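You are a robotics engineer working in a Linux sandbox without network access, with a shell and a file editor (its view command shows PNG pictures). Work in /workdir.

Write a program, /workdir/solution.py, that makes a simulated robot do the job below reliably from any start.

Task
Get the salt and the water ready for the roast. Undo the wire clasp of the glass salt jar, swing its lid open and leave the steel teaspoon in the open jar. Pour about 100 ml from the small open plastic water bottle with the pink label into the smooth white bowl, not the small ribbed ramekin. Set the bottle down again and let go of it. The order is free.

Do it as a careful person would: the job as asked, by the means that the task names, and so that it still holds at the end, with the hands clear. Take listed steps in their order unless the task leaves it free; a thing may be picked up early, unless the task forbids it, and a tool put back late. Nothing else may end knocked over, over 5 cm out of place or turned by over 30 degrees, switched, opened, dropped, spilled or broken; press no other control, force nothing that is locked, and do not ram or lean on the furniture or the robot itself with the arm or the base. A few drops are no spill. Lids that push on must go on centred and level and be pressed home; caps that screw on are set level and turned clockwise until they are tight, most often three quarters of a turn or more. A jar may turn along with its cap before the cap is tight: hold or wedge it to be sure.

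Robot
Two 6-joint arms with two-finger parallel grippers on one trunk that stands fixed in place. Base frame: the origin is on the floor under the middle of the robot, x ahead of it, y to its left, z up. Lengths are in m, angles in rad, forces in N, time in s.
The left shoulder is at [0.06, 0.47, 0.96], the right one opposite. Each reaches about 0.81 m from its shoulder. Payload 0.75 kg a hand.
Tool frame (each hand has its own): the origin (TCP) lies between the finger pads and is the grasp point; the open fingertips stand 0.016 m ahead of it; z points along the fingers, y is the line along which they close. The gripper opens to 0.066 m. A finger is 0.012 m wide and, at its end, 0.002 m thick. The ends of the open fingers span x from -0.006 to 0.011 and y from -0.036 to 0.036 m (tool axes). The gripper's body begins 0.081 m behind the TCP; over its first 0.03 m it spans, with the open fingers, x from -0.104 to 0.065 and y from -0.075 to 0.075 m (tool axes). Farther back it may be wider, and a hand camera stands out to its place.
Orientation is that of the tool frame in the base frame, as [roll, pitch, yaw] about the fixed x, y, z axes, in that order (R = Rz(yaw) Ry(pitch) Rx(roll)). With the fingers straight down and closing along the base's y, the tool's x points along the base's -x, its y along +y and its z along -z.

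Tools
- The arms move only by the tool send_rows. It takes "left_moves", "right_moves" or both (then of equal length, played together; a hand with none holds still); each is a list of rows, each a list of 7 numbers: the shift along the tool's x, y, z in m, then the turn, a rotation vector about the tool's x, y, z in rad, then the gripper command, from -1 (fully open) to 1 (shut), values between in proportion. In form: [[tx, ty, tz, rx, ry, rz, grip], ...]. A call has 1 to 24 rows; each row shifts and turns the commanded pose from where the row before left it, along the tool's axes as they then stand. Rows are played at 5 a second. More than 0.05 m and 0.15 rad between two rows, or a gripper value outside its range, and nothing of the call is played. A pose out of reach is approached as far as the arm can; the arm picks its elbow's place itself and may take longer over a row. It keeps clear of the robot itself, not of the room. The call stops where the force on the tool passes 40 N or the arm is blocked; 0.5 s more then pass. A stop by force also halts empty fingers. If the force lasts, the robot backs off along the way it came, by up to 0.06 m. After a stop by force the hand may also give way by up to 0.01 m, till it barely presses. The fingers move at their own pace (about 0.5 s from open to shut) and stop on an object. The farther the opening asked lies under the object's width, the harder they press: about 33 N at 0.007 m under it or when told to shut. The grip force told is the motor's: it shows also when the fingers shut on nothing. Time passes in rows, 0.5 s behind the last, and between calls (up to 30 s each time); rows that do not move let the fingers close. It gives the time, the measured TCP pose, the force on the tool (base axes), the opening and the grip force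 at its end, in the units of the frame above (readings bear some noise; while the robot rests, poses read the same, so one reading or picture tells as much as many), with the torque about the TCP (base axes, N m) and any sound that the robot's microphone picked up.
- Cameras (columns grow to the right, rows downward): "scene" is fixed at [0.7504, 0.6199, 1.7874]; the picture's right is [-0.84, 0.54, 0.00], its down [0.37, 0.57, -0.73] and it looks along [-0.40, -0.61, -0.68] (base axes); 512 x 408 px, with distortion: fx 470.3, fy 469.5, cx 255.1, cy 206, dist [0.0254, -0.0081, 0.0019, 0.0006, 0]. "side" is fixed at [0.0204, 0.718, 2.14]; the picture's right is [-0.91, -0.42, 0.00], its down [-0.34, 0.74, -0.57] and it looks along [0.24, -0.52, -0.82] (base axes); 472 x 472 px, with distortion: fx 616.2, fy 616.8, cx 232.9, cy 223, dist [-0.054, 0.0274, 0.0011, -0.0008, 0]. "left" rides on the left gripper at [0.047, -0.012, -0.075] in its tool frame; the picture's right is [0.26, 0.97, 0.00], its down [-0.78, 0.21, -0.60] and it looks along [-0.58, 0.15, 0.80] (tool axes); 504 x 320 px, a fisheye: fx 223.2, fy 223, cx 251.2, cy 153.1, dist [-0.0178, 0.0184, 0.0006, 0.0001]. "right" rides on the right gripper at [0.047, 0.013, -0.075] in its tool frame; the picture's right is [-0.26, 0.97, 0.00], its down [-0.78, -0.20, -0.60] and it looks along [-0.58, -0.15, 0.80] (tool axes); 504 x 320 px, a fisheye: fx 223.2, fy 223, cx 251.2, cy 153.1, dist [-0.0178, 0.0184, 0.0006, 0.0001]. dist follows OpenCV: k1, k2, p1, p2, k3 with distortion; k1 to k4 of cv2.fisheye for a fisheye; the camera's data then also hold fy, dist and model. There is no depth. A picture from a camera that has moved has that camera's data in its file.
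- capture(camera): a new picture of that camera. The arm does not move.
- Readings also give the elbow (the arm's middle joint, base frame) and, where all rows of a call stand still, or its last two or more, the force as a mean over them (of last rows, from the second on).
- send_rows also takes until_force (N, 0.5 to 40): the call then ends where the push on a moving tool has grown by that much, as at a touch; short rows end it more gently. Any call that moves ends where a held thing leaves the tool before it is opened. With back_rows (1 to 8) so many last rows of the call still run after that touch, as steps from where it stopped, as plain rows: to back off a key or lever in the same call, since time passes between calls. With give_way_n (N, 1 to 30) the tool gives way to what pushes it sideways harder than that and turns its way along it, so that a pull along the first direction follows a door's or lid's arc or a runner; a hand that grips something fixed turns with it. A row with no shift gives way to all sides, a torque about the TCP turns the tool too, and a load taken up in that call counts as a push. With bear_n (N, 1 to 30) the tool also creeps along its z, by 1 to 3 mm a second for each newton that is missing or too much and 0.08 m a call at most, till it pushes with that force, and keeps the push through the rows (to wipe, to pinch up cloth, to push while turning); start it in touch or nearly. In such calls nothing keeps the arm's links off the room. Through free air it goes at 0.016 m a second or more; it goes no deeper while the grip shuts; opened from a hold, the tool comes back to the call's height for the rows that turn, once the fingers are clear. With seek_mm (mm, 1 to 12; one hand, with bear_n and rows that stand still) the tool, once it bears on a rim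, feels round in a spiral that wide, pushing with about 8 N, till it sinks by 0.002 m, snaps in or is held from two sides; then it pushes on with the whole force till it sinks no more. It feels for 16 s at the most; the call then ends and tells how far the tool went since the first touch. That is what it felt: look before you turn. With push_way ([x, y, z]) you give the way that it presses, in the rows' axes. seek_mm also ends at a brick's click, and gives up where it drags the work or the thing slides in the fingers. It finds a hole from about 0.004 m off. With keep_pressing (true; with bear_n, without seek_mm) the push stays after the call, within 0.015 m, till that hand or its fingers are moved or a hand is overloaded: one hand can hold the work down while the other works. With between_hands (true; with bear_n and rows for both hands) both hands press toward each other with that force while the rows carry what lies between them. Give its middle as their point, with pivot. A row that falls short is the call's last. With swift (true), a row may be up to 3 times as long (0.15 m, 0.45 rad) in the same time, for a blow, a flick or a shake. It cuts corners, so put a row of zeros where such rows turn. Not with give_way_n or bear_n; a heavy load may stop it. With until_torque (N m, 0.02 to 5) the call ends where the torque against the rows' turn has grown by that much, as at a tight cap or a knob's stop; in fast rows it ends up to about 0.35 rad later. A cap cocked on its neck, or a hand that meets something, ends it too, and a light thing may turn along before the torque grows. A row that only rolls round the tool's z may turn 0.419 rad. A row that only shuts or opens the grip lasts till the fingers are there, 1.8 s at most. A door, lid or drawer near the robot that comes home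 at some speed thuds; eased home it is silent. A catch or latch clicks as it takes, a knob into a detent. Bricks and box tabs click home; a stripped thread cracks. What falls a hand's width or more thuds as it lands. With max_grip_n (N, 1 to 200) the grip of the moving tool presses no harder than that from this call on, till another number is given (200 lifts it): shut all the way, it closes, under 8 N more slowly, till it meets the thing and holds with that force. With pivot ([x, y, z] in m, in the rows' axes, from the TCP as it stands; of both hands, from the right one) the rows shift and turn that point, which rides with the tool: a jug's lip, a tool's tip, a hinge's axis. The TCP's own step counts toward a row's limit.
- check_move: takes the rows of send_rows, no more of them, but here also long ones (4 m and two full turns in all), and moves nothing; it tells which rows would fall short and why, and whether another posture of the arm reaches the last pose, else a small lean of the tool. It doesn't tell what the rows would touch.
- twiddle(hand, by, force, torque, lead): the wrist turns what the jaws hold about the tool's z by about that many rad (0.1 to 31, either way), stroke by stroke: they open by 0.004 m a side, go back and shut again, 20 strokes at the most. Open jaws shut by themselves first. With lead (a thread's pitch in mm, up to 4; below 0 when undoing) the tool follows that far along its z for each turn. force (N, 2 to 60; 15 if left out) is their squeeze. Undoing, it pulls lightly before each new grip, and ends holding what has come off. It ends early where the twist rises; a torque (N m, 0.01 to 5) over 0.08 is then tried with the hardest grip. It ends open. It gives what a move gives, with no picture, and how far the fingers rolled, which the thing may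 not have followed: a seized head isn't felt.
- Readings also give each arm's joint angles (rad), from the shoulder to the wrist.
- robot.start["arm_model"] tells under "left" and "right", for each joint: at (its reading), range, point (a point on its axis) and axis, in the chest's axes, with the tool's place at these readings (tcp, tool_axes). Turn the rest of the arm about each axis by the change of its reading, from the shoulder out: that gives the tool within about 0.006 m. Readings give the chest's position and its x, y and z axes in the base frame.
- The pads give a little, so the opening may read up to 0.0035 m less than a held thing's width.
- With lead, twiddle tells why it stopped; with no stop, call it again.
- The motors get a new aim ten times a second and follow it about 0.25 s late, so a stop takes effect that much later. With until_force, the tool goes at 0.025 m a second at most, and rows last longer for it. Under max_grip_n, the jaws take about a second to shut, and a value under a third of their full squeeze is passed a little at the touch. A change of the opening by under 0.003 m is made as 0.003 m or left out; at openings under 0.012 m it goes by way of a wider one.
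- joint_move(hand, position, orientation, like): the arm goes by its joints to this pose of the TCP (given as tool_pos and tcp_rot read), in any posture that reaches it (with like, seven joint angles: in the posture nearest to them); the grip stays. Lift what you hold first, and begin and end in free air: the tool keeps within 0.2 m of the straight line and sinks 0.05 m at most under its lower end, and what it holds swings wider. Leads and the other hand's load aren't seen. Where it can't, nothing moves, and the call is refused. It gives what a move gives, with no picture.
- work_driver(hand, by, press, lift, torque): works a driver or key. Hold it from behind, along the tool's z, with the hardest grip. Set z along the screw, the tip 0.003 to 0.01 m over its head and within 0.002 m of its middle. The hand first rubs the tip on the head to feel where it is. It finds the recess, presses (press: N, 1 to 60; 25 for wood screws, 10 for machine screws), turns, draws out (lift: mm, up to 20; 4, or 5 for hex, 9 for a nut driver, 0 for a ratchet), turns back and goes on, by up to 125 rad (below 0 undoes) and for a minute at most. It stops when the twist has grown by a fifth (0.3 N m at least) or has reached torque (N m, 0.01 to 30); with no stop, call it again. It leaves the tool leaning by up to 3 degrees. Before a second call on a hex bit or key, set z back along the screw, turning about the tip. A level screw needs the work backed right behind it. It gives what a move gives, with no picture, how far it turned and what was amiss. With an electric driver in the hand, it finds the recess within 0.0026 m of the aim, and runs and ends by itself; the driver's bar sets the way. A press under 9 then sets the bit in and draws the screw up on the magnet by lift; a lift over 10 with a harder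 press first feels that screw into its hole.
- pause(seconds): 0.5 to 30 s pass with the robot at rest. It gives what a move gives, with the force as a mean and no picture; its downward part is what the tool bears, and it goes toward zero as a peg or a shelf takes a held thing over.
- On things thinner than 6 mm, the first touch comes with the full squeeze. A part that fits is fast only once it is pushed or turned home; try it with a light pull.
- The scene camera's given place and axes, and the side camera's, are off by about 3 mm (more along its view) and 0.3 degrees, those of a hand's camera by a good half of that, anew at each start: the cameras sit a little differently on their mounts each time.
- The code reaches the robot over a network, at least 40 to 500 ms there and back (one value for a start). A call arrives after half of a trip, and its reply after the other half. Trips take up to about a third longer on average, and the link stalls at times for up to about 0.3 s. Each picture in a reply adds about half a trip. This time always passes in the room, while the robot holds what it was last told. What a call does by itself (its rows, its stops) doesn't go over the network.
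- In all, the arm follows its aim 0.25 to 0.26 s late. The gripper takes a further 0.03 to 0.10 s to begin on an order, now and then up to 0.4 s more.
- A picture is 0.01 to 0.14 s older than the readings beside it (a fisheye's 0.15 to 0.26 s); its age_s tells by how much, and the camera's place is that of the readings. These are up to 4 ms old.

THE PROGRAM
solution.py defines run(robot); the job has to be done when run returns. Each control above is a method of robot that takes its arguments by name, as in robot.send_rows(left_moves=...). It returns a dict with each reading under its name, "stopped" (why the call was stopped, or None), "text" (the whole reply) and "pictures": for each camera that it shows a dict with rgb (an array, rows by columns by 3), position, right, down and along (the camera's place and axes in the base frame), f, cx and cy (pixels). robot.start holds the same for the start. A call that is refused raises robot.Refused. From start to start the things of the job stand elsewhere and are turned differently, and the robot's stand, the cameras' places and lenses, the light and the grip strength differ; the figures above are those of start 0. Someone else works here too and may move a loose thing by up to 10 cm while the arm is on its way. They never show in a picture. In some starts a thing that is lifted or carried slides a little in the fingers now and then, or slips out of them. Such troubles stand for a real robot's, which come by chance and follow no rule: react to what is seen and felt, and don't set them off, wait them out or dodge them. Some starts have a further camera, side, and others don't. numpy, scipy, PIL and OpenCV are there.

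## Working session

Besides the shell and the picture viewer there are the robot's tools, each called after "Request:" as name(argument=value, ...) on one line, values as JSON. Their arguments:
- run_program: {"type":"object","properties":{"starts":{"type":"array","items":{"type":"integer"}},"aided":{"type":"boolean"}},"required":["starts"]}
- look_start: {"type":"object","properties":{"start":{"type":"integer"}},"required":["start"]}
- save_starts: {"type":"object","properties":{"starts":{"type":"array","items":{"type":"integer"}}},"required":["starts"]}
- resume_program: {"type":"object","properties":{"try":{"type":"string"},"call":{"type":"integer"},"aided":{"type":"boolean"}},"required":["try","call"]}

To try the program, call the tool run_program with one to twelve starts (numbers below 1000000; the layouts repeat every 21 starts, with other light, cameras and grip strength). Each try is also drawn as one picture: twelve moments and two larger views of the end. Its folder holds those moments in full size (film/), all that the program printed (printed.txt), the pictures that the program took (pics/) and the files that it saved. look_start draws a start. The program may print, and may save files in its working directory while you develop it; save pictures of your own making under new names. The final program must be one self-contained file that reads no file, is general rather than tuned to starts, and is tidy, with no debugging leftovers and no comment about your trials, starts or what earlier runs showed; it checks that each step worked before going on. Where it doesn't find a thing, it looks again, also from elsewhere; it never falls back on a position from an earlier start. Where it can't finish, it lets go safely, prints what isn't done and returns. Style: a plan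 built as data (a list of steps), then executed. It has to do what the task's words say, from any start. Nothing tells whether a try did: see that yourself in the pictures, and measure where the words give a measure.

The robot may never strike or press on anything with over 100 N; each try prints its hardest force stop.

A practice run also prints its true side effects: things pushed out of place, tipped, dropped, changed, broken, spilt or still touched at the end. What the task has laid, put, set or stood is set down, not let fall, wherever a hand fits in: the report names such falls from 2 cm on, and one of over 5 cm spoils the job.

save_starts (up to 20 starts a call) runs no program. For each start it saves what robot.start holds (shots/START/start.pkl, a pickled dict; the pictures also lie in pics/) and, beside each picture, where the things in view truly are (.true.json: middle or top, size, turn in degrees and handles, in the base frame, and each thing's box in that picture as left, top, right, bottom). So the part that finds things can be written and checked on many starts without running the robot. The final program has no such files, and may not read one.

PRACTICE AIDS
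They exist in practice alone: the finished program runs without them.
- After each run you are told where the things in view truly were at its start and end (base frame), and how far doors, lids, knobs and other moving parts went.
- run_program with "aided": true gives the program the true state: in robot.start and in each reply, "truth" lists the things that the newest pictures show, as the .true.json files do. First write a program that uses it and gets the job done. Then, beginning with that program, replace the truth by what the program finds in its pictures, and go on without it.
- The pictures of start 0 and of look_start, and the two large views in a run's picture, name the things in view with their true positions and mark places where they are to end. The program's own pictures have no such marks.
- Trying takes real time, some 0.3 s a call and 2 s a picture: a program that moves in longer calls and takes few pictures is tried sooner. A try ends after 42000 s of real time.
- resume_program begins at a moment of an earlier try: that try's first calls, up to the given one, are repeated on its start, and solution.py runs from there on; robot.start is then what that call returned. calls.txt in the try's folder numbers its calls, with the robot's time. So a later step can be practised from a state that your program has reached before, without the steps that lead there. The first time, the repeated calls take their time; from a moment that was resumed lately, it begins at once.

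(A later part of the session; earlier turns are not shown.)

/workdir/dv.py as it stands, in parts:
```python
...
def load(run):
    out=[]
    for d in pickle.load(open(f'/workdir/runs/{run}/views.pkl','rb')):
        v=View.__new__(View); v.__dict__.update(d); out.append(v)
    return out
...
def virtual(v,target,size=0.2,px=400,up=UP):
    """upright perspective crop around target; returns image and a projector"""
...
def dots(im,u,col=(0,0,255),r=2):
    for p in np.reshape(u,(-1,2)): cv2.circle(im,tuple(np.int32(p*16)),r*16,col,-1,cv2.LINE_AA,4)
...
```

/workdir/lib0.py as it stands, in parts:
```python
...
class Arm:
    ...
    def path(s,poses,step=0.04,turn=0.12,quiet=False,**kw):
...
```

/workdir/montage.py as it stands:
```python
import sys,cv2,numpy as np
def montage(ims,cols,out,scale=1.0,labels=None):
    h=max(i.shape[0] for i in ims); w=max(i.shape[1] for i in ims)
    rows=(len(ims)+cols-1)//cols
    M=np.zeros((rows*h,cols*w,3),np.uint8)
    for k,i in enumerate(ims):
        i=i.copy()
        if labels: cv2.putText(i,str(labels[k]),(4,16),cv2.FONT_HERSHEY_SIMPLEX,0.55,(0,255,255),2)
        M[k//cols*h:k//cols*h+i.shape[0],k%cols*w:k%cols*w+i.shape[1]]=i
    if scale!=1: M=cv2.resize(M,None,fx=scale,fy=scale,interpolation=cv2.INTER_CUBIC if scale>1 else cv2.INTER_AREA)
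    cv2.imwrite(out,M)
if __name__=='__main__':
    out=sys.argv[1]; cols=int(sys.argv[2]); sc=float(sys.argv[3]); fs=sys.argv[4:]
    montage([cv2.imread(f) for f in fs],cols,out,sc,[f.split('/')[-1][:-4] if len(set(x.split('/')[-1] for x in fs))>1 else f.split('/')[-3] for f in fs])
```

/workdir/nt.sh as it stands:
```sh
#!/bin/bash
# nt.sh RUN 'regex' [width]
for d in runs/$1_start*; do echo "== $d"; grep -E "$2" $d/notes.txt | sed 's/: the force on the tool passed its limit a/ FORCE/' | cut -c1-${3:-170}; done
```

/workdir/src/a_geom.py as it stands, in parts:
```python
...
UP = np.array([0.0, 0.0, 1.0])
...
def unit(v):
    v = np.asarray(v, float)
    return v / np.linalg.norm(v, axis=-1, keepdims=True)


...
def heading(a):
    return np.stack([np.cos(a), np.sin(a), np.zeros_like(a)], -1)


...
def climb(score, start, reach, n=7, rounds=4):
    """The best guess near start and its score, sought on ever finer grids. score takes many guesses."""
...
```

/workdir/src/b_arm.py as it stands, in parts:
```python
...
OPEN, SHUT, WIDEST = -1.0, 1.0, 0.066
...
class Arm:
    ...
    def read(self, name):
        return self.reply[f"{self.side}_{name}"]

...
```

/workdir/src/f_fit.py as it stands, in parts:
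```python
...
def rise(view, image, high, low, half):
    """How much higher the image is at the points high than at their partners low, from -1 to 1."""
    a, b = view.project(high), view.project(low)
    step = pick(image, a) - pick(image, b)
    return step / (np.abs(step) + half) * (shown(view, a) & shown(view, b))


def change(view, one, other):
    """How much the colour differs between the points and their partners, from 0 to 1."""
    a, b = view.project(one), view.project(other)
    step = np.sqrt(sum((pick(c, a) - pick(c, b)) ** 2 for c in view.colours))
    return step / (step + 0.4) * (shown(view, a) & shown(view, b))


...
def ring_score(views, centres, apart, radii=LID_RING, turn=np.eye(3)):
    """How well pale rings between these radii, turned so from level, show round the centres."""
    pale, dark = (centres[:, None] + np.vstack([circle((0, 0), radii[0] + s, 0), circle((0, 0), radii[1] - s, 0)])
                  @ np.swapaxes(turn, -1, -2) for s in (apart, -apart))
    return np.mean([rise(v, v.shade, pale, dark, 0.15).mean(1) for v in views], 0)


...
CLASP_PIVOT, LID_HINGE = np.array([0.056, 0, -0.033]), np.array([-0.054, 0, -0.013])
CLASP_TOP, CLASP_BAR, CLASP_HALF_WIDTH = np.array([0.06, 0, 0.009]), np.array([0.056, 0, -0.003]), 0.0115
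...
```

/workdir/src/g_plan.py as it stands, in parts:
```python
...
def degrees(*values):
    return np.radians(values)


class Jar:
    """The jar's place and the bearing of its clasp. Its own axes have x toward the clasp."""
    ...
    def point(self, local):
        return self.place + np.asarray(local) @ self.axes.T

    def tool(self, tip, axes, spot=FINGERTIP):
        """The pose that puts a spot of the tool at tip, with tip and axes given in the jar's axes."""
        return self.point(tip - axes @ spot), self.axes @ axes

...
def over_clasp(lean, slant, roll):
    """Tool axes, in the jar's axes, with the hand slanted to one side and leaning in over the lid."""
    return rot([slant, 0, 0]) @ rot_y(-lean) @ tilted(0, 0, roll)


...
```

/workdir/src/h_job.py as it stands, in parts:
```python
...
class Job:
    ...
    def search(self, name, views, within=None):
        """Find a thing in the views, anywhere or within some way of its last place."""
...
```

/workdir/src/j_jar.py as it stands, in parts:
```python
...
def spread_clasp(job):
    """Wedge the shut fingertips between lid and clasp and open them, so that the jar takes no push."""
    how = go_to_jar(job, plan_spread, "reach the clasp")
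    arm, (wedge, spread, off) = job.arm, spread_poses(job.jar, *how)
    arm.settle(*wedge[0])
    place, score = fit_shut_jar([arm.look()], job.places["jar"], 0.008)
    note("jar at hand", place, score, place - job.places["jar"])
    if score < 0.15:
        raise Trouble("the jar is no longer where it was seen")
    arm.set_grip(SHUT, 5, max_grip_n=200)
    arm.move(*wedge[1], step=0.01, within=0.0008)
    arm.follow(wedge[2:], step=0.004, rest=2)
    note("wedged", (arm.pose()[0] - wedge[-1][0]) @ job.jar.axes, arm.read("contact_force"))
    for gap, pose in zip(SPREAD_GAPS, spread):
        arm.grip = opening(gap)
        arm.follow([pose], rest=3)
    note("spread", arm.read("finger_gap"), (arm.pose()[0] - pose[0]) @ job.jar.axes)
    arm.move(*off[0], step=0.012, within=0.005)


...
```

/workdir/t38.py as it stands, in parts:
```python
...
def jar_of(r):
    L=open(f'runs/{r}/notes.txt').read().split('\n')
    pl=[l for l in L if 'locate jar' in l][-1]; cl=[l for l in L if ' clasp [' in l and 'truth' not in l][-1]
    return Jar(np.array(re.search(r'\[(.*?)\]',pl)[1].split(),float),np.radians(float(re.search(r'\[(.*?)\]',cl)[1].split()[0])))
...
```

Request:
run_program(starts=[28,40,0], aided=true)

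```text
start 28: the program ran to its end; ended at 175 s after 147 calls; force stops 0; side effects: none; picture: runs/025_start28/film.png
truly, at the start (base frame, m): wire clasp middle [0.46, -0.087, 1.029], turned to 0.0 degrees (shut 0.0, open 150.0); salt jar lid middle [0.411, -0.059, 1.03], turned to -0.0 degrees (shut 0.0, open 125.0); teaspoon middle [0.446, 0.123, 0.897], turned -56.0 degrees; salt jar middle [0.411, -0.059, 0.954], turned 60.0 degrees; water bottle middle [0.557, 0.284, 0.971], turned 64.0 degrees; white bowl middle [0.591, 0.03, 0.925], turned 87.0 degrees; white onion slice middle [0.333, -0.453, 0.959], turned -90.0 degrees; rosemary sprig middle [0.368, -0.473, 0.968], turned 165.0 degrees; potato chunk middle [0.313, -0.461, 0.953], turned 150.0 degrees; red pepper strip middle [0.34, -0.48, 0.944], turned -9.0 degrees; tomato wedge middle [0.344, -0.537, 0.95], turned -65.0 degrees; rosemary sprig middle [0.369, -0.368, 0.973], turned -146.0 degrees; green pepper strip middle [0.287, -0.386, 0.951], turned -23.0 degrees; potato chunk middle [0.327, -0.428, 0.939], turned -179.0 degrees; potato chunk middle [0.271, -0.349, 0.97], turned -120.0 degrees; rosemary sprig middle [0.395, -0.498, 0.95], turned 126.0 degrees
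truly, at the end (base frame, m): wire clasp middle [0.466, -0.085, 1.029], turned to 0.0 degrees (shut 0.0, open 150.0); salt jar lid middle [0.413, -0.065, 1.03], turned to -0.0 degrees (shut 0.0, open 125.0); teaspoon middle [0.446, 0.123, 0.897], turned -56.0 degrees; salt jar middle [0.412, -0.065, 0.954], turned 69.0 degrees; water bottle middle [0.557, 0.284, 0.971], turned 64.0 degrees; white bowl middle [0.591, 0.03, 0.925], turned 87.0 degrees; rosemary sprig middle [0.497, -0.253, 0.966], turned 134.0 degrees; red onion slice middle [0.536, -0.216, 0.938], turned -153.0 degrees; potato chunk middle [0.536, -0.241, 0.955], turned 23.0 degrees; red onion slice middle [0.545, -0.227, 0.936], turned 134.0 degrees; potato chunk middle [0.504, -0.234, 0.923], turned 114.0 degrees; red onion slice middle [0.479, -0.239, 0.921], turned 9.0 degrees; potato chunk middle [0.462, -0.262, 0.931], turned -125.0 degrees; orange pepper strip middle [0.461, -0.278, 0.948], turned 161.0 degrees; green pepper strip middle [0.415, -0.268, 0.939], turned 179.0 degrees; potato chunk middle [0.578, -0.227, 0.934], turned -58.0 degrees
truly, parts that move: wire clasp turns from 0 (shut) to 150 (open) degrees: 0 at the start, 0 to 0 on the way, 0 at the end; salt jar lid turns from 0 (shut) to 125 (open) degrees: -0 at the start, -0 to -0 on the way, -0 at the end; pan handle turns from 0 (shut) to 95 (open) degrees: -0 at the start, -0 to -0 on the way, -0 at the end

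start 40: the program ran to its end; ended at 188 s after 148 calls; force stops 0; side effects: none; picture: runs/025_start40/film.png
truly, at the start (base frame, m): wire clasp middle [0.663, -0.097, 1.029], turned to 0.0 degrees (shut 0.0, open 150.0); salt jar lid middle [0.606, -0.093, 1.03], turned to -0.0 degrees (shut 0.0, open 125.0); teaspoon middle [0.406, -0.009, 0.897], turned 94.0 degrees; salt jar middle [0.606, -0.093, 0.954], turned 86.0 degrees; water bottle middle [0.507, 0.272, 0.971], turned -89.0 degrees; white bowl middle [0.629, 0.056, 0.925], turned 175.0 degrees; white onion slice middle [0.333, -0.453, 0.959], turned -90.0 degrees; rosemary sprig middle [0.368, -0.473, 0.968], turned 165.0 degrees; potato chunk middle [0.313, -0.461, 0.953], turned 150.0 degrees; red pepper strip middle [0.34, -0.48, 0.944], turned -9.0 degrees; tomato wedge middle [0.344, -0.537, 0.95], turned -65.0 degrees; rosemary sprig middle [0.369, -0.368, 0.973], turned -146.0 degrees; green pepper strip middle [0.287, -0.386, 0.951], turned -23.0 degrees; potato chunk middle [0.327, -0.428, 0.939], turned -179.0 degrees; rosemary sprig middle [0.395, -0.498, 0.95], turned 126.0 degrees; tomato wedge middle [0.384, -0.532, 0.949], turned -5.0 degrees
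truly, at the end (base frame, m): wire clasp middle [0.66, -0.123, 1.029], turned to 0.0 degrees (shut 0.0, open 150.0); salt jar lid middle [0.605, -0.113, 1.03], turned to -0.0 degrees (shut 0.0, open 125.0); teaspoon middle [0.406, -0.009, 0.897], turned 94.0 degrees; salt jar middle [0.604, -0.112, 0.954], turned 79.0 degrees; water bottle middle [0.507, 0.272, 0.971], turned -89.0 degrees; white bowl middle [0.629, 0.056, 0.925], turned 175.0 degrees; shaker cap middle [0.765, -0.175, 0.979], turned 180.0 degrees; potato chunk middle [0.578, -0.227, 0.934], turned -58.0 degrees; pepper shaker middle [0.765, -0.175, 0.938], turned 180.0 degrees; red onion slice middle [0.536, -0.216, 0.938], turned -153.0 degrees; lemon half middle [0.719, -0.201, 0.904]; red onion slice middle [0.545, -0.227, 0.936], turned 134.0 degrees; potato chunk middle [0.536, -0.241, 0.955], turned 23.0 degrees; white wine bottle middle [0.847, -0.159, 1.042], turned -128.0 degrees; tomato wedge middle [0.567, -0.257, 0.928], turned -26.0 degrees; green pepper strip middle [0.597, -0.277, 0.928], turned 76.0 degrees
truly, parts that move: wire clasp turns from 0 (shut) to 150 (open) degrees: 0 at the start, 0 to 0 on the way, 0 at the end; salt jar lid turns from 0 (shut) to 125 (open) degrees: -0 at the start, -0 to -0 on the way, -0 at the end; pan handle turns from 0 (shut) to 95 (open) degrees: -0 at the start, -0 to -0 on the way, -0 at the end

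start 0: the program ran to its end; ended at 156 s after 145 calls; force stops 0; side effects: none; picture: runs/025_start0/film.png
truly, at the start (base frame, m): wire clasp middle [0.324, -0.158, 1.029], turned to 0.0 degrees (shut 0.0, open 150.0); salt jar lid middle [0.381, -0.154, 1.03], turned to -0.0 degrees (shut 0.0, open 125.0); teaspoon middle [0.372, 0.078, 0.897], turned 45.0 degrees; salt jar middle [0.381, -0.154, 0.954], turned -86.0 degrees; water bottle middle [0.371, 0.182, 0.971], turned 89.0 degrees; white bowl middle [0.687, -0.089, 0.925], turned -69.0 degrees; potato chunk middle [0.331, -0.418, 0.963], turned -29.0 degrees; rosemary sprig middle [0.371, -0.397, 0.959], turned 14.0 degrees; potato chunk middle [0.271, -0.449, 0.97], turned -120.0 degrees; rosemary sprig middle [0.372, -0.428, 0.966], turned -92.0 degrees; potato chunk middle [0.366, -0.397, 0.931], turned -54.0 degrees; potato chunk middle [0.291, -0.434, 0.936], turned 79.0 degrees; green pepper strip middle [0.415, -0.368, 0.939], turned 179.0 degrees; potato chunk middle [0.327, -0.418, 0.93], turned 132.0 degrees; potato chunk middle [0.404, -0.387, 0.939], turned 109.0 degrees; water bottle cap middle [0.45, 0.27, 0.898], turned -180.0 degrees
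truly, at the end (base frame, m): wire clasp middle [0.323, -0.159, 1.029], turned to 0.0 degrees (shut 0.0, open 150.0); salt jar lid middle [0.379, -0.152, 1.03], turned to -0.0 degrees (shut 0.0, open 125.0); teaspoon middle [0.372, 0.078, 0.897], turned 45.0 degrees; salt jar middle [0.379, -0.152, 0.954], turned -83.0 degrees; water bottle middle [0.371, 0.182, 0.971], turned 89.0 degrees; white bowl middle [0.687, -0.089, 0.925], turned -69.0 degrees; green pepper strip middle [0.415, -0.368, 0.939], turned 179.0 degrees; rosemary sprig middle [0.371, -0.397, 0.959], turned 14.0 degrees; rosemary sprig middle [0.497, -0.353, 0.966], turned 134.0 degrees; potato chunk middle [0.366, -0.397, 0.931], turned -54.0 degrees; potato chunk middle [0.331, -0.418, 0.963], turned -29.0 degrees; potato chunk middle [0.404, -0.387, 0.939], turned 109.0 degrees; potato chunk middle [0.462, -0.362, 0.931], turned -125.0 degrees; orange pepper strip middle [0.461, -0.378, 0.948], turned 161.0 degrees; red pepper strip middle [0.432, -0.395, 0.945], turned -143.0 degrees; potato chunk middle [0.504, -0.334, 0.923], turned 114.0 degrees
truly, parts that move: wire clasp turns from 0 (shut) to 150 (open) degrees: 0 at the start, 0 to 0 on the way, 0 at the end; salt jar lid turns from 0 (shut) to 125 (open) degrees: -0 at the start, -0 to -0 on the way, -0 at the end
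```

```bash
cd /workdir; ./nt.sh 025 'HOW|PROBE|truth jar|truth clasp' 120 | cut -d' ' -f4- | sed -E 's/([0-9]\.[0-9])[0-9]+([] ])/\1\2/g;' | grep -v "truth clasp \[0" | head -70; cat > t46.py <<'E'
from dv import *
rows=[]
for r in ('025_start0','025_start28','025_start40'):
    V=load(r); l=[l for l in open(f'runs/{r}/notes.txt') if 'HOW' in l][0]; a=re.findall(r'\[(.*?)\]',l)
    jar=Jar(np.array(a[1].split(),float),np.radians(float(l.split()[-1]))); ims=[]
    for v in [v for v in V if v.tag in('at hand','wedged')]:
        im,pr=virtual(v,jar.point([.052,0,0]),.07,450)
        side=np.array([0,CLASP_HALF_WIDTH,0])
        dots(im,pr(jar.point([CLASP_TOP+.7*side,CLASP_TOP-.7*side,CLASP_BAR+side,CLASP_BAR-side,CLASP_PIVOT+side,CLASP_PIVOT-side])),(0,0,255),2)
        if v.tag=='wedged': dots(im,pr(v.tool[0]+np.array([[.0095,0,.0171],[-.0008,0,.0147]])@v.tool[1].T),(0,255,0),2)
        ims.append(im)
    rows.append(np.hstack(ims))
cv2.imwrite('v/a.png',np.vstack(rows))
E
python3 t46.py
```

```text
   truth jar [0.3 -0.1 0.9 -86 0]
HOW [0 0 -90] [0.3 -0.1 1.0] 182.542
PROBE -4 tip [44.3 0.4 4.9] miss [-2.7 0.6 8.8]
PROBE -1 tip [50.6 -0.3 -4.1] miss [0.2 -0.3 -0.1]
PROBE 1 tip [52.3 -0.1 -1.9] miss [-0.0 -0.0 2.0]
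PROBE 3 tip [53.6 -0.8 -0.2] miss [-0.7 -0.6 3.6]
PROBE 5 tip [53.6 0.3 -0.8] miss [-2.6 0.4 3.0]
   truth jar [0.3 -0.1 0.9 -83 0]
PROBE 7 tip [54.7 1.0 1.6] miss [-3.5 1.1 5.5]
PROBE 10 tip [61.0 -1.0 10.4] miss [-0.0 -0.5 14.3]

   truth jar [0.4 -0.0 0.9 60 0]
HOW [0 30 -90] [0.4 -0.0 1.0] 331.458
PROBE -4 tip [49.7 -0.3 1.5] miss [2.1 -1.8 3.0]
PROBE -1 tip [52.1 0.8 5.9] miss [1.5 -0.9 7.3]
PROBE 1 tip [51.6 2.6 3.7] miss [-0.8 0.8 5.1]
   truth jar [0.4 -0.0 0.9 64 0]
PROBE 3 tip [53.8 1.4 5.1] miss [-0.7 -0.3 6.5]
   truth jar [0.4 -0.0 0.9 66 0]
PROBE 5 tip [53.1 0.8 0.9] miss [-3.2 -0.8 2.4]
PROBE 7 tip [55.6 0.5 4.2] miss [-2.8 -1.0 5.7]
   truth jar [0.4 -0.0 0.9 69 2]
PROBE 10 tip [65.5 1.9 13.0] miss [3.7 -0.0 14.4]
   truth jar [0.4 -0.0 0.9 69 0]

   truth jar [0.6 -0.0 0.9 86 0]
HOW [28 50 90] [0.6 -0.0 1.0] 356.542
PROBE -4 tip [50.7 2.4 11.2] miss [1.2 0.0 11.1]
   truth jar [0.6 -0.0 0.9 82 0]
PROBE -1 tip [54.2 0.3 10.7] miss [1.6 -1.9 10.6]
   truth jar [0.6 -0.0 0.9 79 0]
PROBE 1 tip [54.1 -0.9 14.4] miss [-0.4 -3.2 14.3]
PROBE 3 tip [55.9 1.2 10.1] miss [-0.5 -1.1 10.0]
   truth jar [0.6 -0.1 0.9 77 0]
PROBE 5 tip [57.5 1.5 9.8] miss [-0.9 -0.7 9.8]
   truth jar [0.6 -0.1 0.9 78 0]
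PROBE 7 tip [59.2 1.6 11.0] miss [-1.2 -0.6 10.9]
   truth jar [0.6 -0.1 0.9 76 0]
   truth jar [0.6 -0.1 0.9 81 1]
PROBE 10 tip [62.7 3.6 9.9] miss [-0.7 1.3 9.8]
   truth jar [0.6 -0.1 0.9 79 0]
```

View /workdir/v/a.png

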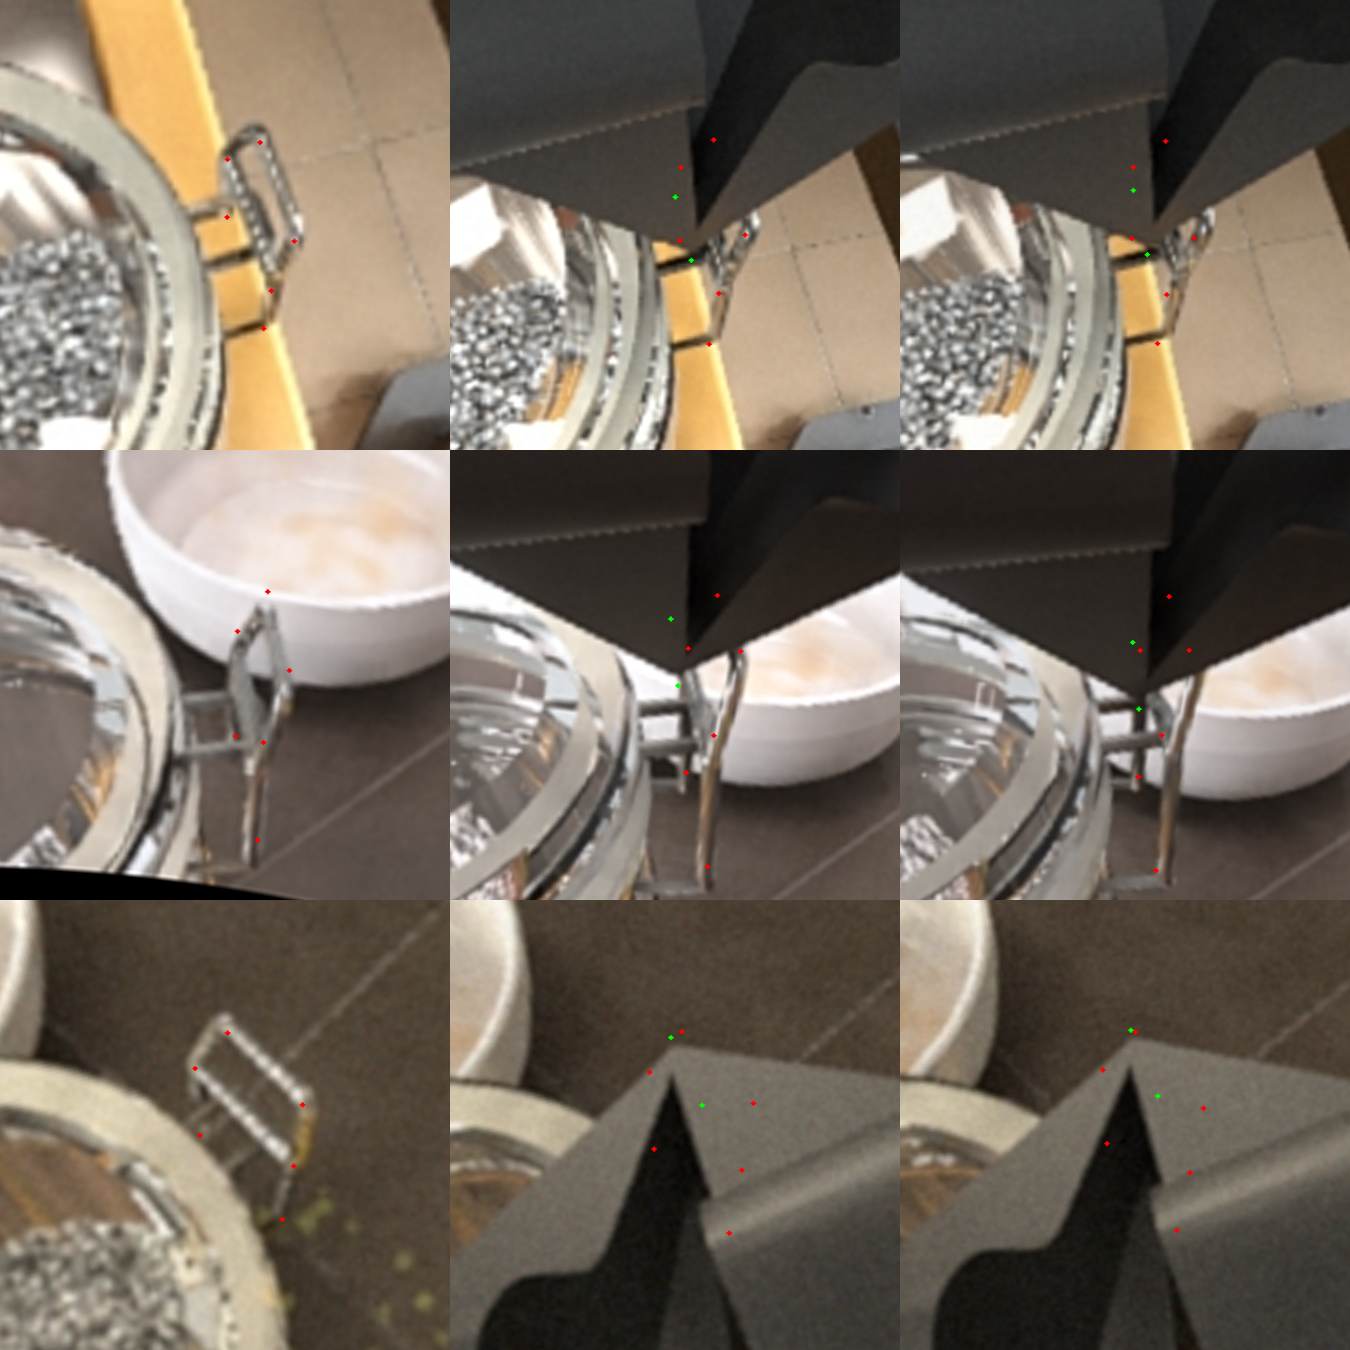

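```bash
cd /workdir; ls runs/024_start40/film | head -14; sed -n 98,112p runs/024_start40/calls.txt | cut -c1-170; python3 - <<'E'
import json,glob
for f in glob.glob('/workdir/shots/19/pics/*scene*.true.json'):
    d=json.load(open(f)); L=d if isinstance(d,list) else d.get('things',d)
    for t in L:
        if 'jar' in t['name'] or 'clasp' in t['name']: print(t)
E
cat > t47.py <<'E'
from dv import *
V=load('024_start40'); print([(i,v.name,v.call) for i,v in enumerate(V)][27:34])
jar=Jar(np.array([.604,-.092,1.036]),np.radians(357))
cv2.imwrite('v/a.png',np.hstack([virtual(v,jar.point([.03,0,0]),.25,500)[0] for v in V[29:32]]))
E
python3 t47.py
```

```text
00_0s.png
01_21s.png
02_43s.png
03_80s.png
04_101s.png
05_124s.png
06_152s.png
07_187s.png
08_214s.png
09_283s.png
10_326s.png
11_381s.png
98 115.5 s send_rows
99 116.7 s send_rows
100 119.2 s send_rows
101 120.8 s send_rows
102 122.4 s send_rows
103 123.9 s send_rows
104 125.4 s send_rows
105 126.6 s send_rows
106 128.1 s send_rows
107 128.3 s capture
108 130.2 s joint_move
109 131.3 s send_rows
110 131.5 s capture
111 133.2 s joint_move
112 134.2 s send_rows
{'name': 'wire clasp', 'centre': [0.663, -0.097, 1.029], 'handles': [[0.666, -0.097, 1.045]], 'moves': 'turns', 'axis': [0.07, 1.0, 0.0], 'pivot': [0.662, -0.097, 1.003], 'now': 0.0, 'shut_open': [0.0, 150.0], 'box': [385, 251, 396, 276]}
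{'name': 'salt jar lid', 'centre': [0.606, -0.093, 1.03], 'handles': [[0.652, -0.096, 1.033]], 'moves': 'turns', 'axis': [-0.07, -1.0, 0.0], 'pivot': [0.552, -0.089, 1.023], 'now': -0.0, 'shut_open': [0.0, 125.0], 'box': [329, 244, 391, 291]}
{'name': 'salt jar', 'centre': [0.606, -0.093, 0.954], 'size': [0.098, 0.098, 0.128], 'yaw': 86.0, 'tilt': 0, 'foot_top_z': [0.89, 1.018], 'box': [326, 268, 389, 333]}
[(27, 'scene', 89), (28, 'right', 93), (29, 'scene', 107), (30, 'right', 110), (31, 'right', 113), (32, 'right', 116), (33, 'right', 119)]
```

View /workdir/v/a.png

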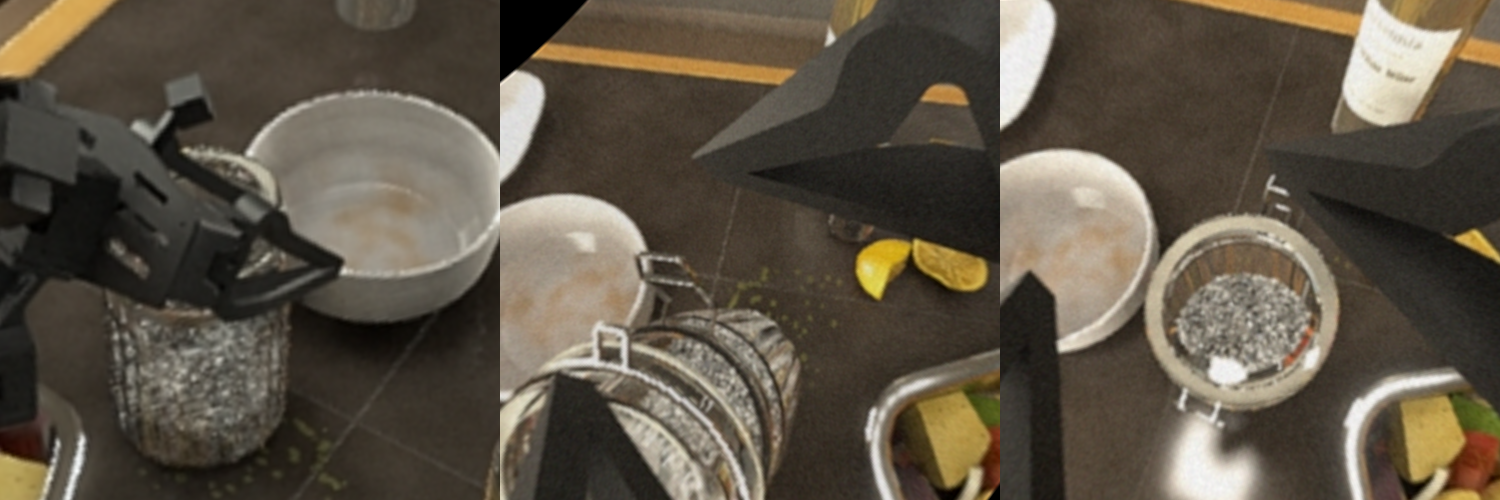

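```bash
cd /workdir
cat > t48.py <<'E'
from dv import *
import time
side=np.array([0,CLASP_HALF_WIDTH,0])
arc=heading(np.linspace(-.9,.9,25))*.046
LID=np.vstack([arc+z*UP for z in(.005,0,-.005,-.011)])
LOOP=np.vstack([np.linspace(CLASP_TOP-.85*side,CLASP_TOP+.85*side,9),np.linspace(CLASP_BAR-side,CLASP_BAR+side,9)]+[np.linspace(a+s*side,b+s*side,4) for s in(-1,1) for a,b in((CLASP_TOP,CLASP_BAR),(CLASP_BAR,CLASP_PIVOT))])-[.0014,0,0]
NOSE=np.array([[r,y,-.0075] for r in(.047,.051,.055) for y in(-.006,0,.006)])
def parts(points,tips,axes):
    x,y,z=np.moveaxis((points-tips[:,None])@axes,-1,0); d=-z; x=x+.004
    inside=np.minimum(d,np.minimum(x+.001+.36*d,.0095+.19*d-x))
    return inside,y*np.sign(axes[0,1]),.002+.36*np.maximum(d,0)
def quality(tips,axes):
    a,ya,ha=parts(LID,tips,axes); b,yb,hb=parts(LOOP,tips,axes); c,yc,hc=parts(NOSE,tips,axes)
    ga,gb=-ya-ha,yb-hb
    room=np.minimum(np.maximum(ga,-a).min(1),np.maximum(gb,-b).min(1))
    room=np.minimum(room,np.maximum(np.abs(yc)-hc,-c).min(1))
    ea=np.where(ga<.008,a,-1).max(1); eb=np.where(gb<.008,b,-1).max(1)
    return room,ea,eb
def seat(lean,slant,roll):
    axes=over_clasp(lean,slant,roll)
    def sc(g):
        room,ea,eb=quality(g,axes); return np.minimum(np.minimum(ea,eb),.006)*.5+np.minimum(room,.001)*2+room*.5
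    return climb(sc,[.053,0,0],[.006,.012,.008],9,3)[0],axes
if __name__=='__main__':
  t=time.time()
  for roll in(-90,90):
    print('roll',roll,'cols slant 0..90; entries: r y z | room ei eo')
    for lean in(-20,-10,0,10,20,30,40):
        out='%3d'%lean
        for slant in(0,20,40,55,70,85):
            tip,axes=seat(*degrees(lean,slant,roll)); q=np.ravel(quality(tip[None],axes))*1000
            out+=' |%3.0f%4.0f%3.0f;%4.1f%4.1f%4.1f'%(*tip*1000,*q)
        print(out)
  print(time.time()-t)
  for how,tips in(((0,0,-90),[[44.3,.4,4.9],[50.6,-.3,-4.1],[52.3,0,-1.9],[53.6,-.8,-.2],[54.7,1,1.6]]),((0,30,-90),[[49.7,-.3,1.5],[52.1,.8,5.9],[51.6,2.6,3.7],[50.6,2.6,8.9]]),((28,50,90),[[50.7,2.4,11.2],[54.2,.3,10.7]])):
    print(how,np.array(quality(np.array(tips)/1000,over_clasp(*degrees(*how))))*1000)
E
python3 t48.py | cut -c1-200
```

```text
roll -90 cols slant 0..90; entries: r y z | room ei eo
-20 | 48 -16  0; 1.0 3.2 5.1 | 48 -13  0; 1.4 3.5 5.0 | 48 -11 -2; 1.0 6.7 5.3 | 48  -9 -2; 1.2 6.7 6.0 | 49  -9  3; 1.9 5.9 6.0 | 49  -8  5; 2.0 6.1 6.0
-10 | 50  -2 -0; 1.0 4.8 7.0 | 49 -11 -2; 1.2 6.0 6.1 | 50  -9 -0; 1.7 6.0 6.2 | 50  -8  1; 1.9 5.9 6.5 | 49  -7  2; 1.8 6.5 6.1 | 49  -7  5; 1.7 7.2 6.0
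  0 | 52   9 -1; 1.5 6.0 8.0 | 51 -11  0; 2.4 5.6 5.6 | 51  -8 -0; 1.9 6.1 6.0 | 50  -7  2; 1.7 5.9 5.9 | 51  -6  3; 1.7 6.0 5.9 | 50  -6  7; 1.6 6.0 6.0
 10 | 53  -3  0; 2.1 6.1 7.3 | 52  -8  0; 1.9 6.0 7.0 | 52  -7  2; 1.4 6.0 6.7 | 52  -6  3; 1.3 5.7 5.7 | 52  -6  5; 1.1 5.0 5.0 | 53  -5  8; 1.0 6.4 5.7
 20 | 54  -3  1; 2.3 6.3 6.0 | 55   1  2; 2.0 5.9 5.9 | 54  -4  3; 1.0 5.8 6.0 | 54  -5  6; 1.0 4.3 5.2 | 54  -8  9; 1.0 1.5 1.4 | 54 -12  2; 1.412.8-1.4
 30 | 56  -4  1; 1.7 7.3 6.1 | 57  -2  2; 1.1 6.9 6.0 | 55  -5  5; 1.2 5.1 3.9 | 55  -5  8; 1.1 3.0 3.0 | 58 -16  6; 2.6 6.2-2.6 | 59 -16  6; 2.5 9.4-2.5
 40 | 58  -4  1; 1.1 8.2 5.6 | 57  -3  4; 1.0 7.2 4.1 | 56   6  7; 1.3 5.0 2.3 | 56   9  9; 1.1 3.7 2.0 | 57  13 10; 0.3 2.0 2.6 | 52  -1 10;-4.9 4.9 3.8
roll 90 cols slant 0..90; entries: r y z | room ei eo
-20 | 48  14  0; 1.0 3.2 6.6 | 48 -13 -0; 1.2 4.2 4.2 | 49 -10  1; 1.3 4.7 4.7 | 48  -9 -2; 1.1 7.7 5.8 | 49  -9  3; 2.2 5.8 5.7 | 49  -8  5; 2.0 7.2 6.0
-10 | 50  -2 -0; 1.0 4.8 8.0 | 49 -10 -1; 1.2 6.0 6.1 | 50  -8  0; 1.7 6.0 6.3 | 50  -8  2; 2.4 5.7 5.6 | 49  -7  3; 1.8 6.4 6.0 | 50  -7  8; 1.9 6.2 6.0
  0 | 52 -11 -1; 1.5 6.0 8.0 | 51 -10 -1; 1.8 6.0 6.1 | 51  -8  0; 1.9 6.1 6.0 | 50  -6  2; 1.7 6.2 6.0 | 51  -6  4; 1.7 6.4 6.0 | 51  -5 10; 2.2 7.9 6.0
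 10 | 53  -3  0; 2.1 6.1 6.6 | 52  -8  0; 1.9 6.0 6.9 | 52  -7  2; 1.6 6.0 6.0 | 52  -6  4; 1.3 5.6 5.6 | 52  -6  6; 1.0 5.4 5.4 | 53  -5  8; 1.011.2 5.6
 20 | 54  -3  1; 2.3 6.6 6.0 | 53  -8  1; 1.4 6.3 6.1 | 54  -4  4; 1.1 5.6 5.8 | 54  -7  6; 1.0 4.4 4.0 | 54  -8  9; 1.0 2.9 1.3 | 54 -12  2; 1.412.5-1.4
 30 | 56  -3  1; 1.7 7.7 6.1 | 57  -1  2; 1.2 6.7 5.8 | 55  -1  6; 1.1 4.3 3.3 | 56 -12  6; 0.9 5.4-0.2 | 58 -16  6; 2.6 8.8-2.6 | 59 -16  6; 2.514.0-2.5
 40 | 58  -4  1; 1.1 6.8 5.6 | 56  10  5; 1.2 6.6 2.4 | 56   1  8; 1.0 4.6 1.9 | 56  10 10; 1.0 2.9 1.5 | 52  14 10;-0.5 1.6 1.1 | 61 -16 10;-2.910.7-1.3
0.7468364238739014
(0, 0, -90) [[   -0.1       -0.676      0.376     -0.312     -0.764 ]
 [    0.1        7.529      6.811      5.2        3.4   ]
 [-1000.         8.289      7.571      7.512      6.2203]]
(0, 30, -90) [[-0.058   1.63    1.1201  2.6   ]
 [ 4.6045  1.344   2.4258 -1.7539]
 [ 6.947   4.3066  5.8899  1.6776]]
(28, 50, 90) [[ 2.5346  2.3587]
 [-1.1802  0.735 ]
 [-1.3798  0.4782]]
```

```bash
cd /workdir; cat > t49.py <<'E'
from dv import *
def cases(runs):
  for r in runs:
    V=load(r); L=open(f'runs/{r}/notes.txt').read().split('\n'); pl=None
    for i,l in enumerate(L):
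        if 'locate jar' in l: pl=np.array(re.search(r'\[(.*?)\]',l)[1].split(),float)
        elif re.search(r't\d+ clasp \[',l): yaw,ang=np.radians(np.array(re.search(r'\[(.*?)\]',l)[1].split(),float))
        elif ('jar at hand' in l and any('wedged' in x for x in L[i:i+4])) or 'HOW' in l:
            w=[x for x in L[i:i+4] if 'wedged' in x]
            if abs(ang)<.1: yield r,V[int(l.split()[1][1:])-1],Jar(pl,yaw),(re.search(r'\[(.*?)\]',w[0])[1] if w else '')
side=np.array([0,CLASP_HALF_WIDTH,0])
def wire(view,jar,shifts):
    tot=[]
    for a,b in((CLASP_TOP-.7*side,CLASP_TOP+.7*side),(CLASP_BAR-side,CLASP_BAR+side),(CLASP_TOP+.9*side,CLASP_BAR+side),(CLASP_TOP-.9*side,CLASP_BAR-side),(CLASP_BAR+side,CLASP_PIVOT+side),(CLASP_BAR-side,CLASP_PIVOT-side)):
        A,B=jar.point([a,b]); line=np.linspace(A,B,8)+shifts[:,None]; s=.0022*unit(np.cross(B-A,view.p-A))
        tot.append(np.minimum(change(view,line,line+s),change(view,line,line-s))-change(view,line+s,line-s)/2)
    return np.mean(tot,(0,2))
def arcs(view,jar,shifts):
    h=heading(jar.yaw+np.linspace(-.8,.8,24)); c=jar.place+shifts[:,None]
    return (rise(view,view.shade,c+h*.044,c+h*.046,.15)+rise(view,view.shade,c+h*.038,c+h*.036,.15)).mean(1)/2
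if __name__=='__main__':
  for r,v,jar,w in cases(sorted(os.path.basename(d) for d in glob.glob('runs/018*')+glob.glob('runs/02[45]*') if os.path.exists(d+'/views.pkl'))):
    ray=unit(jar.point(CLASP_BAR)-v.p); e1=unit(jar.axes[:,0]-ray*(ray@jar.axes[:,0])); E=np.array([e1,np.cross(ray,e1)]); out='%-12s ray%5.2f'%(r,ray@jar.axes[:,0])
    for f in(wire,arcs,lambda v,j,s:ring_score([v],j.place+s,.001),lambda v,j,s:wire(v,j,s)+arcs(v,j,s)):
        g,sc=climb(lambda g:f(v,jar,g@E),[0,0],[.006,.006],13,3); out+=' |%5.1f%5.1f  %.2f'%(*g*1000,sc)
    print(out,' wedge',w)
E
sed -i '1i import os' t49.py; python3 t49.py 2>&1 | cut -c1-150 | head -40
```

```text
018_start0   ray 0.13 |  0.9  2.4  0.25 |  0.6  0.6  0.60 |  3.9  1.6  0.33 |  0.7  0.9  0.70  wedge 0.0005 0.0011 0.0012
018_start11  ray 0.13 | -0.3  0.0  0.25 |  2.8  3.3  0.61 |  2.9  2.8  0.34 |  0.4 -0.2  0.77  wedge -0.0006 0.0016 0.0003
018_start20  ray 0.14 |  0.6 -0.9  0.23 |  0.9 -0.8  0.59 |  2.7  2.6  0.43 |  0.6 -0.9  0.81  wedge 0.0017 -0.0008 0.0007
018_start3   ray 0.14 | -1.2 -1.3  0.26 | -0.9  0.7  0.57 | -0.9  1.0  0.42 | -0.9  0.6  0.76  wedge 0.0006 0.0008 0.0054
024_start22  ray 0.13 | -0.0 -1.4  0.22 |  0.6 -0.5  0.51 |  0.6 -0.5  0.34 |  0.5 -0.2  0.69  wedge -0.0015 -0.0028 -0.0014
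024_start23  ray 0.20 |  1.1  0.3  0.29 |  2.5  0.7  0.76 |  2.4 -0.4  0.50 |  1.6  0.9  0.90  wedge 0.001 0.0014 0.0023
024_start25  ray 0.13 |  1.0 -1.9  0.31 |  0.5 -1.2  0.53 |  3.7 -2.1  0.41 |  0.5 -1.9  0.80  wedge -0.0018 0.0005 0.0061
024_start28  ray 0.13 | -1.3 -1.7  0.17 | -1.3  0.0  0.46 | -0.8  0.5  0.35 | -1.6 -0.6  0.60  wedge -0.0009 0.0011 0.0104
024_start28  ray 0.14 | -1.8  2.5  0.23 | -3.2  0.3  0.45 | -2.2  0.2  0.33 | -2.4  1.2  0.56  wedge -0.0013 0.0002 0.0085
024_start37  ray-0.04 | -0.7 -3.7  0.28 |  0.0 -2.9  0.54 | -0.0 -2.8  0.45 | -0.1 -3.3  0.74  wedge -0.0004 0.0007 0.0008
024_start40  ray 0.28 | -0.2  0.2  0.31 |  1.6  1.2  0.63 | -0.1  0.0  0.26 | -0.1  0.1  0.81  wedge 0.0005 -0.0029 0.0121
025_start0   ray 0.12 |  1.3 -1.4  0.28 |  0.7  1.4  0.59 |  4.3  2.6  0.34 |  0.6 -0.0  0.73  wedge 
025_start28  ray 0.13 | -2.8  5.4  0.18 | -2.2 -0.2  0.47 | -1.4  0.2  0.36 | -1.9  0.0  0.59  wedge 
025_start40  ray 0.28 |  0.6 -1.5  0.36 |  2.7  1.4  0.64 |  0.7 -0.5  0.29 |  0.5 -0.9  0.91  wedge 
```

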